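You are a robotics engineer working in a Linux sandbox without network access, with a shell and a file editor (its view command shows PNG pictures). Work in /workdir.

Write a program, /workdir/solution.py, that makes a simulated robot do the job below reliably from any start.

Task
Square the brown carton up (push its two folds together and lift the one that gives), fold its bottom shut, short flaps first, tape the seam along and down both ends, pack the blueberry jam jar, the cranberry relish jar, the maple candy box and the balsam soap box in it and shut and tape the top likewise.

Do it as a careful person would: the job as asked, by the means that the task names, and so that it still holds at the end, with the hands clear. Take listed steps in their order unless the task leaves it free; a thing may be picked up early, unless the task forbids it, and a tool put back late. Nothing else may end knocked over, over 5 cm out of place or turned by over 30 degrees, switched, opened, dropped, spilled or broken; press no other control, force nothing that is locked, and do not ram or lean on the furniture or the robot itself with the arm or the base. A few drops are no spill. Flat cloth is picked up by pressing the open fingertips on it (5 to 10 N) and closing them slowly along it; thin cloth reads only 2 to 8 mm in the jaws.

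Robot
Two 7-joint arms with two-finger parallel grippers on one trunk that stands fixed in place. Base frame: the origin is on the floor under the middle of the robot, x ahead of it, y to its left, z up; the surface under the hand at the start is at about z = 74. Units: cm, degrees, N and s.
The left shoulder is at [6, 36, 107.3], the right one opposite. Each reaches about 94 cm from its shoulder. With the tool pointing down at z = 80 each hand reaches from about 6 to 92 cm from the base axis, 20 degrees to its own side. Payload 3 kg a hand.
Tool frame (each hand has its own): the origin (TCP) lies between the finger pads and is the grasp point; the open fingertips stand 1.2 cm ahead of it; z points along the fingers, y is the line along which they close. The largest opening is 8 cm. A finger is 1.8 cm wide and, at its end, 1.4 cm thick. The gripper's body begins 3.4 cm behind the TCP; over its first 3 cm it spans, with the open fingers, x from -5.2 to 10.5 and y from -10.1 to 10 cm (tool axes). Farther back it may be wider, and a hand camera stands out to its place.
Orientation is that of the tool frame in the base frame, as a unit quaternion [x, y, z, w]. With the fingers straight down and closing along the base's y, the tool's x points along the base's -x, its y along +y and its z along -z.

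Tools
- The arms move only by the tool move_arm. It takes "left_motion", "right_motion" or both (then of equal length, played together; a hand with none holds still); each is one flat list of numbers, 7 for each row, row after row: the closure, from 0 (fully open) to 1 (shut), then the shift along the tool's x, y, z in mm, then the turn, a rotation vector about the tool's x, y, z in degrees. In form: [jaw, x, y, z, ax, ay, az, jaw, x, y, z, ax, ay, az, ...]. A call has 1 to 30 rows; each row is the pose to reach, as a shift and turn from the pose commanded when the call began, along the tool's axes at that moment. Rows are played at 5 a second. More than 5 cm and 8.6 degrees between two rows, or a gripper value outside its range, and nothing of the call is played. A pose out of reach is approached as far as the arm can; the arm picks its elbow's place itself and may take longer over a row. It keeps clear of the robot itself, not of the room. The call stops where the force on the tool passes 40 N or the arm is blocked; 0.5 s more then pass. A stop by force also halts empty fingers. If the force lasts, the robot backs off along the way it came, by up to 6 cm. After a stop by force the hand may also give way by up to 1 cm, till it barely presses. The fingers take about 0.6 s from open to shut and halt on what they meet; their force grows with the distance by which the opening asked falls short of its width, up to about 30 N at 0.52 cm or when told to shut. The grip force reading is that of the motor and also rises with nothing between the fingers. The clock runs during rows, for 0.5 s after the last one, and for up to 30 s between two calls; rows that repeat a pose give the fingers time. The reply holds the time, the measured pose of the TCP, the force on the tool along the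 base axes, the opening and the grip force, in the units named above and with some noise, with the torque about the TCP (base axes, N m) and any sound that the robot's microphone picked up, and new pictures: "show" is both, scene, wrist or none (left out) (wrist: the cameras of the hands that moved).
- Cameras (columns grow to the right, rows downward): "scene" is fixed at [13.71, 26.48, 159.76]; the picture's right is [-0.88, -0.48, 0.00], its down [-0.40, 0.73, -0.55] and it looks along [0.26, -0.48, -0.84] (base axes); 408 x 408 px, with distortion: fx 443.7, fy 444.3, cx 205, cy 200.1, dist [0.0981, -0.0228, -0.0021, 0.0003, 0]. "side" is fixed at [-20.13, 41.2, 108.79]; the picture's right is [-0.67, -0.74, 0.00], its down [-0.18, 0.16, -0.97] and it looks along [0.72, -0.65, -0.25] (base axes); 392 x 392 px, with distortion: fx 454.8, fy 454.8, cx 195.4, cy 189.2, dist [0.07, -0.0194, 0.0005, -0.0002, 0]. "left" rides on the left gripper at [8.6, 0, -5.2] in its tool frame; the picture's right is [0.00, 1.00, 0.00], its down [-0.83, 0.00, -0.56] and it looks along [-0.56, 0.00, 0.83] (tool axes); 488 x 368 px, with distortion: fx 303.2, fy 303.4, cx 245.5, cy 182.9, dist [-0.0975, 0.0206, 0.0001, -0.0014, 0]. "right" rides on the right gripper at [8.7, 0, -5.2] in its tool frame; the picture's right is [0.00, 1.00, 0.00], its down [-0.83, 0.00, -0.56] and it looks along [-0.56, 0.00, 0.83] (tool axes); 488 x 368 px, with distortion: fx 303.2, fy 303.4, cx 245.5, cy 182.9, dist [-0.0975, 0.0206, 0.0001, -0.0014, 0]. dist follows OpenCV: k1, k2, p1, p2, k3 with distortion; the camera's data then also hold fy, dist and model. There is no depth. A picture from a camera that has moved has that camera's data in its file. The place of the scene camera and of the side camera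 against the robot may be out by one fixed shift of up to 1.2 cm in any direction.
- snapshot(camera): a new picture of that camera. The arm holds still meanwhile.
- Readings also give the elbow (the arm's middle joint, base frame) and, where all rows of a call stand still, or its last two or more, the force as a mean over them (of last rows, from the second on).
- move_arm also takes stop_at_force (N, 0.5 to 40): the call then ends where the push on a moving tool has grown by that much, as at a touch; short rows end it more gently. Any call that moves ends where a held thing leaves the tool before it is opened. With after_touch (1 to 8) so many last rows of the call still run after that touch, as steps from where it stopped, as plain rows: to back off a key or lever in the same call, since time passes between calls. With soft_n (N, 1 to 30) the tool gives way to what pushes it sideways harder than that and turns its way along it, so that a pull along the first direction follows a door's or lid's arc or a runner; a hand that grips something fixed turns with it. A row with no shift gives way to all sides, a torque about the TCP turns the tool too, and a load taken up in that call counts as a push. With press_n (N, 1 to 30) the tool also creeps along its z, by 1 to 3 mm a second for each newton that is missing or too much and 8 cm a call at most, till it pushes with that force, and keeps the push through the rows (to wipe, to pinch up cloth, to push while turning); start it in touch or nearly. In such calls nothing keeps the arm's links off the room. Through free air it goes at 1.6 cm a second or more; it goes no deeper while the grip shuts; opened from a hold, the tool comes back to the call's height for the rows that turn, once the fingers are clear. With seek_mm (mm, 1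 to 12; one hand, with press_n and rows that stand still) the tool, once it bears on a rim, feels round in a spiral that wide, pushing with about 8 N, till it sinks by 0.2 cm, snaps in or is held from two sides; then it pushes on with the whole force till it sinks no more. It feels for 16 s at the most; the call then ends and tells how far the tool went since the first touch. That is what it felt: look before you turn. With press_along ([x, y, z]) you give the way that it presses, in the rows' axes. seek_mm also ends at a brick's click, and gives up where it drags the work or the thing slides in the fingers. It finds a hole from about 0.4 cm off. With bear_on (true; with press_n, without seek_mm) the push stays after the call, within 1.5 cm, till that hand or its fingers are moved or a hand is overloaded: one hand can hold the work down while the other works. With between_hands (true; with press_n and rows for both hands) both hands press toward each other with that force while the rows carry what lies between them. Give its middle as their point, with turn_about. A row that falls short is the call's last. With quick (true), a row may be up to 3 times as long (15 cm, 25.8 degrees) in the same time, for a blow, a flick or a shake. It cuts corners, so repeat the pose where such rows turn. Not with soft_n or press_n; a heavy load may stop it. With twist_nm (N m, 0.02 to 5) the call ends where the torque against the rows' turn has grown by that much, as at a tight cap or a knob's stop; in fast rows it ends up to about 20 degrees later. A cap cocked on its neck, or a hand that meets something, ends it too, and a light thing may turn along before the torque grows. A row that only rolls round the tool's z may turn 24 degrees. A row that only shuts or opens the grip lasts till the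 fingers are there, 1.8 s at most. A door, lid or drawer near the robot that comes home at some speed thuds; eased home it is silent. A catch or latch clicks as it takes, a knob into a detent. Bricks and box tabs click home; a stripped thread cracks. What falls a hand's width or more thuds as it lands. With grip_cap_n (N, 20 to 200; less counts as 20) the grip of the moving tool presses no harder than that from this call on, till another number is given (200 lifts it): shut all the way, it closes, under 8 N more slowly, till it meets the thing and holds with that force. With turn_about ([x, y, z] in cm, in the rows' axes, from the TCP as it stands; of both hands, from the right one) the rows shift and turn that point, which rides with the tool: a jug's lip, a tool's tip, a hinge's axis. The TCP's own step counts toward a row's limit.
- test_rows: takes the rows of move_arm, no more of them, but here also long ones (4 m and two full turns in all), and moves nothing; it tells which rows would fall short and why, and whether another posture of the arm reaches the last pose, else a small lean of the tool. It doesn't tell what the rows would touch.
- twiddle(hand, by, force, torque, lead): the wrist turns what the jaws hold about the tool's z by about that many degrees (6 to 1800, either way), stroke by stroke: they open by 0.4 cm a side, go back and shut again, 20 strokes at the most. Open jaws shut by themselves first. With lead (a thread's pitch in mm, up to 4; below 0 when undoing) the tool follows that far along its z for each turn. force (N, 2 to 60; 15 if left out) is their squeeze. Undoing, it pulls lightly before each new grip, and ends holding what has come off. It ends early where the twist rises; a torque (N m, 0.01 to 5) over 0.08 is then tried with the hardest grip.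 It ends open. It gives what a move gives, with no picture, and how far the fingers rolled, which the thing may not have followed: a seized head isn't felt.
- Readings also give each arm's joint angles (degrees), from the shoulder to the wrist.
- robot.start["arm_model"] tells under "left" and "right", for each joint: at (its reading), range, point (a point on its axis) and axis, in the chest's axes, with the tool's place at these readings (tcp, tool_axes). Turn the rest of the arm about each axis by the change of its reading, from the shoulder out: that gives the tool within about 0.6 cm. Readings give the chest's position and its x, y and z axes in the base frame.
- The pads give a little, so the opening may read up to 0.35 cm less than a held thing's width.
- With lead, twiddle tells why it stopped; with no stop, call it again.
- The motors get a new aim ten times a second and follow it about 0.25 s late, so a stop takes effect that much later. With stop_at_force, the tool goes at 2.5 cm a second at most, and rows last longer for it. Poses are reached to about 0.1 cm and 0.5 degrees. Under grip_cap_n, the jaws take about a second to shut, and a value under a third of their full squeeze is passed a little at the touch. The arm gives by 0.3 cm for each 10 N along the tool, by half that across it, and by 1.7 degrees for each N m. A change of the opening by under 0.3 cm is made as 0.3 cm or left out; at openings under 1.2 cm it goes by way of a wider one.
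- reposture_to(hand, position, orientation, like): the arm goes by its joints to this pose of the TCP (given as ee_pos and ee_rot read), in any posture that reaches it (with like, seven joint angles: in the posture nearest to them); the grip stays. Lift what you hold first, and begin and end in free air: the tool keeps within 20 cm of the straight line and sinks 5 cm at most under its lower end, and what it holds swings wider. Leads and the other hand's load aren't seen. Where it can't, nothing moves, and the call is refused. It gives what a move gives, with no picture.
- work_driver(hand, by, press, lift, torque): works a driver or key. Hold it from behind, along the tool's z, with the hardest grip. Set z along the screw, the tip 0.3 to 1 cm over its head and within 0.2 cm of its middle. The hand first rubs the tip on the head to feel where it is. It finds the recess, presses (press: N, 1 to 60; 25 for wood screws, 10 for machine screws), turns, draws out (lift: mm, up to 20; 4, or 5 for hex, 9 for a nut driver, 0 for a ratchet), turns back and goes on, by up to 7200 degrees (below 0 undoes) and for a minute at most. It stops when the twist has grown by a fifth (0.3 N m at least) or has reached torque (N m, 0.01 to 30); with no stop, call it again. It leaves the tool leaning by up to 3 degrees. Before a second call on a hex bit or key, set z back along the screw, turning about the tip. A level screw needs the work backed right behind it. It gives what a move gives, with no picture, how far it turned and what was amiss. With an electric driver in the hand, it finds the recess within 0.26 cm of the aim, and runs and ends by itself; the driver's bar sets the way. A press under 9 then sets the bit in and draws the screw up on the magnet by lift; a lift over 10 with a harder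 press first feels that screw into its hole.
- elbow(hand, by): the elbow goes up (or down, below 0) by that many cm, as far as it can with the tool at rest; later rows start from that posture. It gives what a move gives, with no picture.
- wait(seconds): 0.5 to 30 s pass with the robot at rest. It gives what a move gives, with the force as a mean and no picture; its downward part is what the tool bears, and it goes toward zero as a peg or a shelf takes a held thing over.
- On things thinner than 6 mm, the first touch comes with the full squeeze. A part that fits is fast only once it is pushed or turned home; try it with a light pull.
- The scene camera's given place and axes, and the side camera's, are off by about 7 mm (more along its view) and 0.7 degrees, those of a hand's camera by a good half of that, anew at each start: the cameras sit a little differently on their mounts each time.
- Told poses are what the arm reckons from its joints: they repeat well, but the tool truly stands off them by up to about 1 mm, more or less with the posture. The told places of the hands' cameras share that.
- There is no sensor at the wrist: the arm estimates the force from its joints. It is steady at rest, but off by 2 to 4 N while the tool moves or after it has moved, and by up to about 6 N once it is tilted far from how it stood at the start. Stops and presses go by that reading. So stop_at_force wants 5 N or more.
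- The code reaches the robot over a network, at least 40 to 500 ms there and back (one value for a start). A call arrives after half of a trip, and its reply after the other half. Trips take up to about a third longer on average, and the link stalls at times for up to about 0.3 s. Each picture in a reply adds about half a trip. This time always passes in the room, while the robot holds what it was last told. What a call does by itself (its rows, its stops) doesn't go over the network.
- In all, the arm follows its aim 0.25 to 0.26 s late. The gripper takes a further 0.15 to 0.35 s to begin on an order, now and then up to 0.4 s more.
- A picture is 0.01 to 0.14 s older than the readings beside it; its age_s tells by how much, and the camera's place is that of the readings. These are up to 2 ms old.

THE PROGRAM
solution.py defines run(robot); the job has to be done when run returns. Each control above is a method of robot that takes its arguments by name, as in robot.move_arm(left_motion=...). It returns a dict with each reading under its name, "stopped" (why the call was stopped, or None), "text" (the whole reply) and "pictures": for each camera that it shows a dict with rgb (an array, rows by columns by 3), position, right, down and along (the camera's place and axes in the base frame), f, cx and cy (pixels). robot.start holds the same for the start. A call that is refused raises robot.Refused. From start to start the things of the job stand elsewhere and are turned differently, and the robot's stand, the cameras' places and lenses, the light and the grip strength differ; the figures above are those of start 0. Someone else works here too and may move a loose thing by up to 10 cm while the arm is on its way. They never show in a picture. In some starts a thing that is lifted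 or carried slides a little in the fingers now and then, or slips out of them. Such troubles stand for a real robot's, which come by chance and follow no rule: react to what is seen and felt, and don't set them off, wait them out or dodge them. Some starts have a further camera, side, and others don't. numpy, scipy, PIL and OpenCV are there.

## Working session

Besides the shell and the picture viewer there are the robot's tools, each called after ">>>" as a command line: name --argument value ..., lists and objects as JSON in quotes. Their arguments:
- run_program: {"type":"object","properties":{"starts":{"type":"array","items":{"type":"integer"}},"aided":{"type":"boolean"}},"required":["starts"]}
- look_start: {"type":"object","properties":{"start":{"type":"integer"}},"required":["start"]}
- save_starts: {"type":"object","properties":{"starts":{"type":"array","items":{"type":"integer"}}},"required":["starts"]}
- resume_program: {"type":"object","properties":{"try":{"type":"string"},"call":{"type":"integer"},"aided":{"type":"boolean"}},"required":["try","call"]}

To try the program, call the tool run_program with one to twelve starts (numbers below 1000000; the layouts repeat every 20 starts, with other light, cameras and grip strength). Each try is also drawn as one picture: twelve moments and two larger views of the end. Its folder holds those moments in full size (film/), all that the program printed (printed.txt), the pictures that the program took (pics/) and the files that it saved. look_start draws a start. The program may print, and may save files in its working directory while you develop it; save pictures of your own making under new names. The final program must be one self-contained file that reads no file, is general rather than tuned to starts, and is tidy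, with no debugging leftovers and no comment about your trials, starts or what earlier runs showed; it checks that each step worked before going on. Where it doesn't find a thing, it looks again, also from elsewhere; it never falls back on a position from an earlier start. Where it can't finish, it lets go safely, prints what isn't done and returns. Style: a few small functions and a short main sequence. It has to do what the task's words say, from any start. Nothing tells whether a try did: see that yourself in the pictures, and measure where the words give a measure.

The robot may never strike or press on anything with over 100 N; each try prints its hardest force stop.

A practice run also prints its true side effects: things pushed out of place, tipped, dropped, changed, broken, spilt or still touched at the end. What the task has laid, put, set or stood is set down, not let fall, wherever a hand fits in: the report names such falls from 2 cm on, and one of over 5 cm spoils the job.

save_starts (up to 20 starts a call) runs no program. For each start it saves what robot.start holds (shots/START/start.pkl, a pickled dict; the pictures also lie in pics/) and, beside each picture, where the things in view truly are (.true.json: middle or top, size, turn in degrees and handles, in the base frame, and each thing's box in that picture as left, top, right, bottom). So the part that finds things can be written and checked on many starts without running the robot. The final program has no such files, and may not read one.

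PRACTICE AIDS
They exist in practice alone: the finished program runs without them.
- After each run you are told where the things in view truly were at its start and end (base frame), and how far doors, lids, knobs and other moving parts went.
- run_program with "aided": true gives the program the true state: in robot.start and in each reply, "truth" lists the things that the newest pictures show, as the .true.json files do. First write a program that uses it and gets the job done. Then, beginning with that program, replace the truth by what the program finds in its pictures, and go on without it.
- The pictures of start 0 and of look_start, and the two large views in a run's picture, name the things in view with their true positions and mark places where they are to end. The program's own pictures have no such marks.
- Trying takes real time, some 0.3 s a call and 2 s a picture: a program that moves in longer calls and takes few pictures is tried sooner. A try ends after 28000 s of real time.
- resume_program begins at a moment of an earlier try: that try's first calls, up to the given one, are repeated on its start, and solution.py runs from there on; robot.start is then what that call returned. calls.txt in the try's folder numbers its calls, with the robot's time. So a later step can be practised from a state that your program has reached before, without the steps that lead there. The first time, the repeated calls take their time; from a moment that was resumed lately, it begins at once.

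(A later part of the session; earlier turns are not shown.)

View /workdir/tmp/a.png

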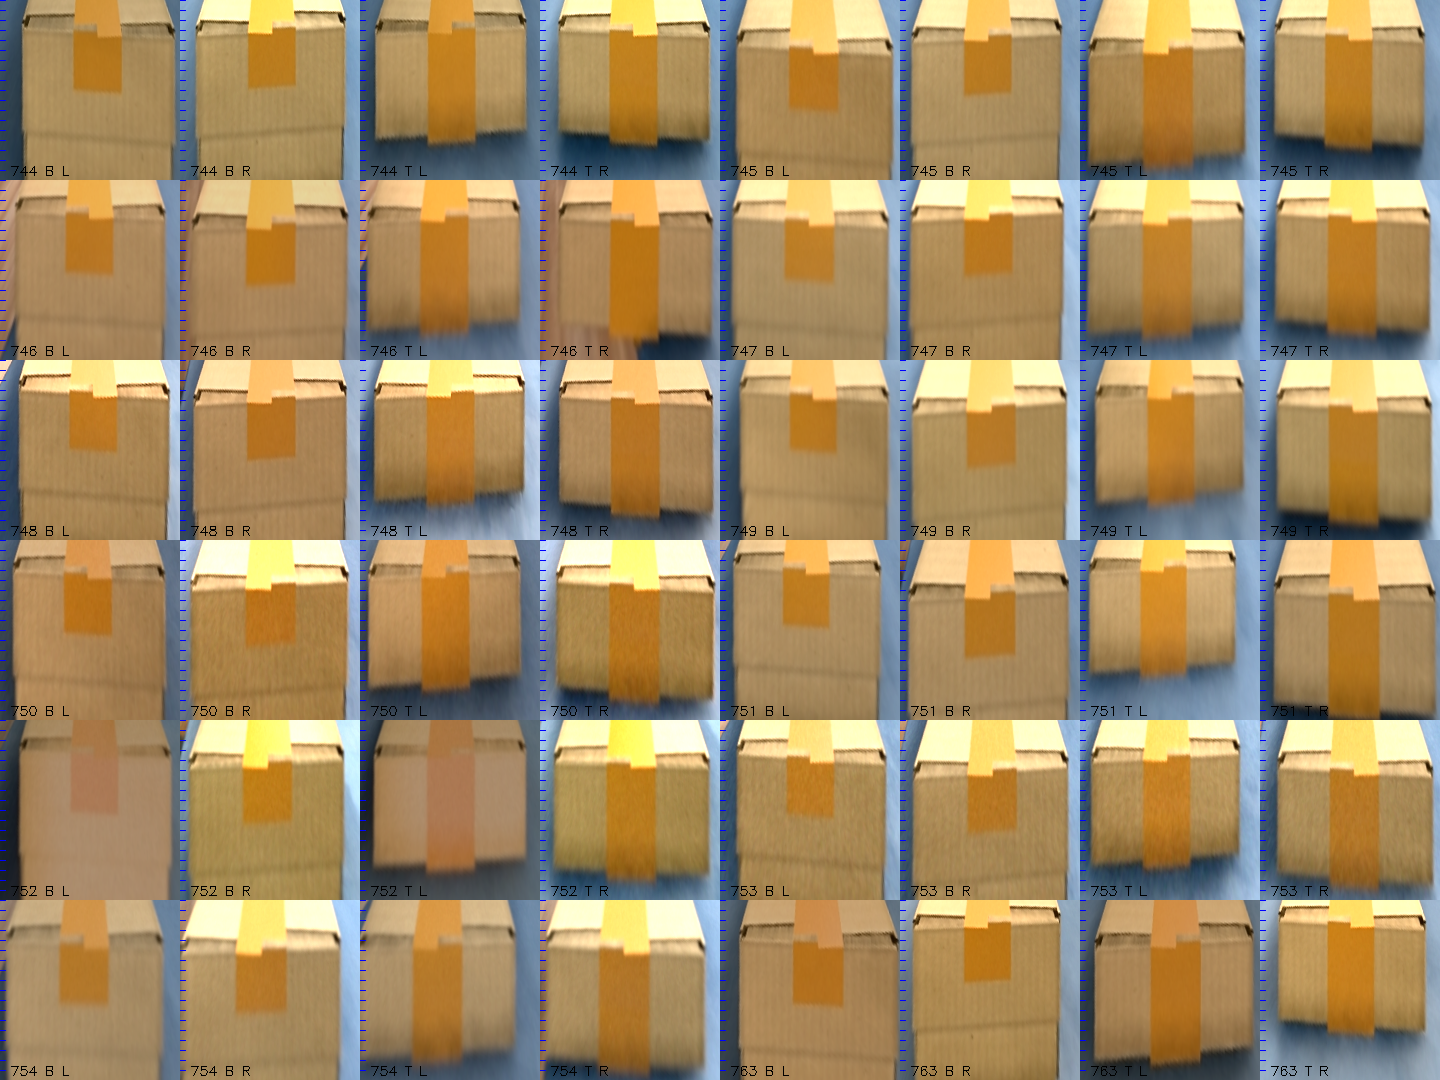

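View /workdir/tmp/b.png

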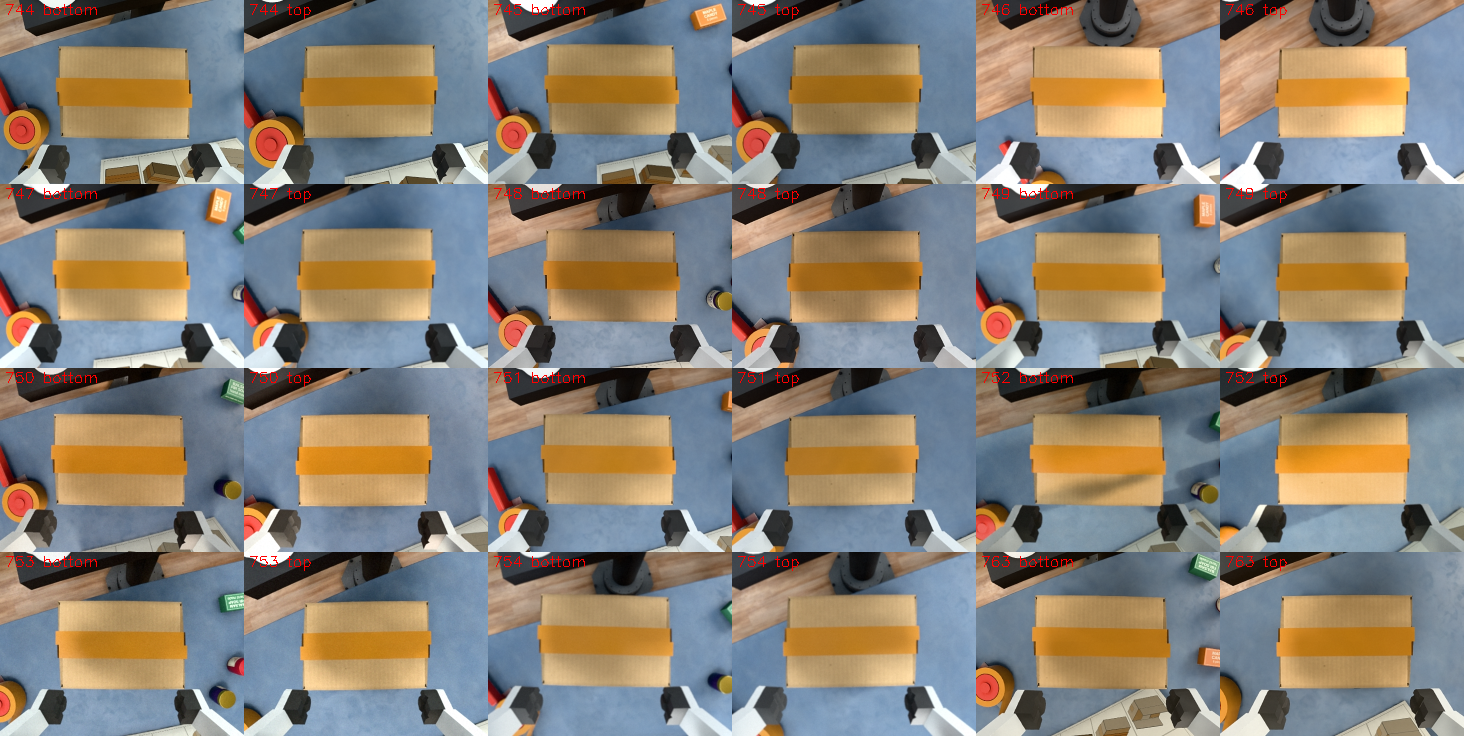

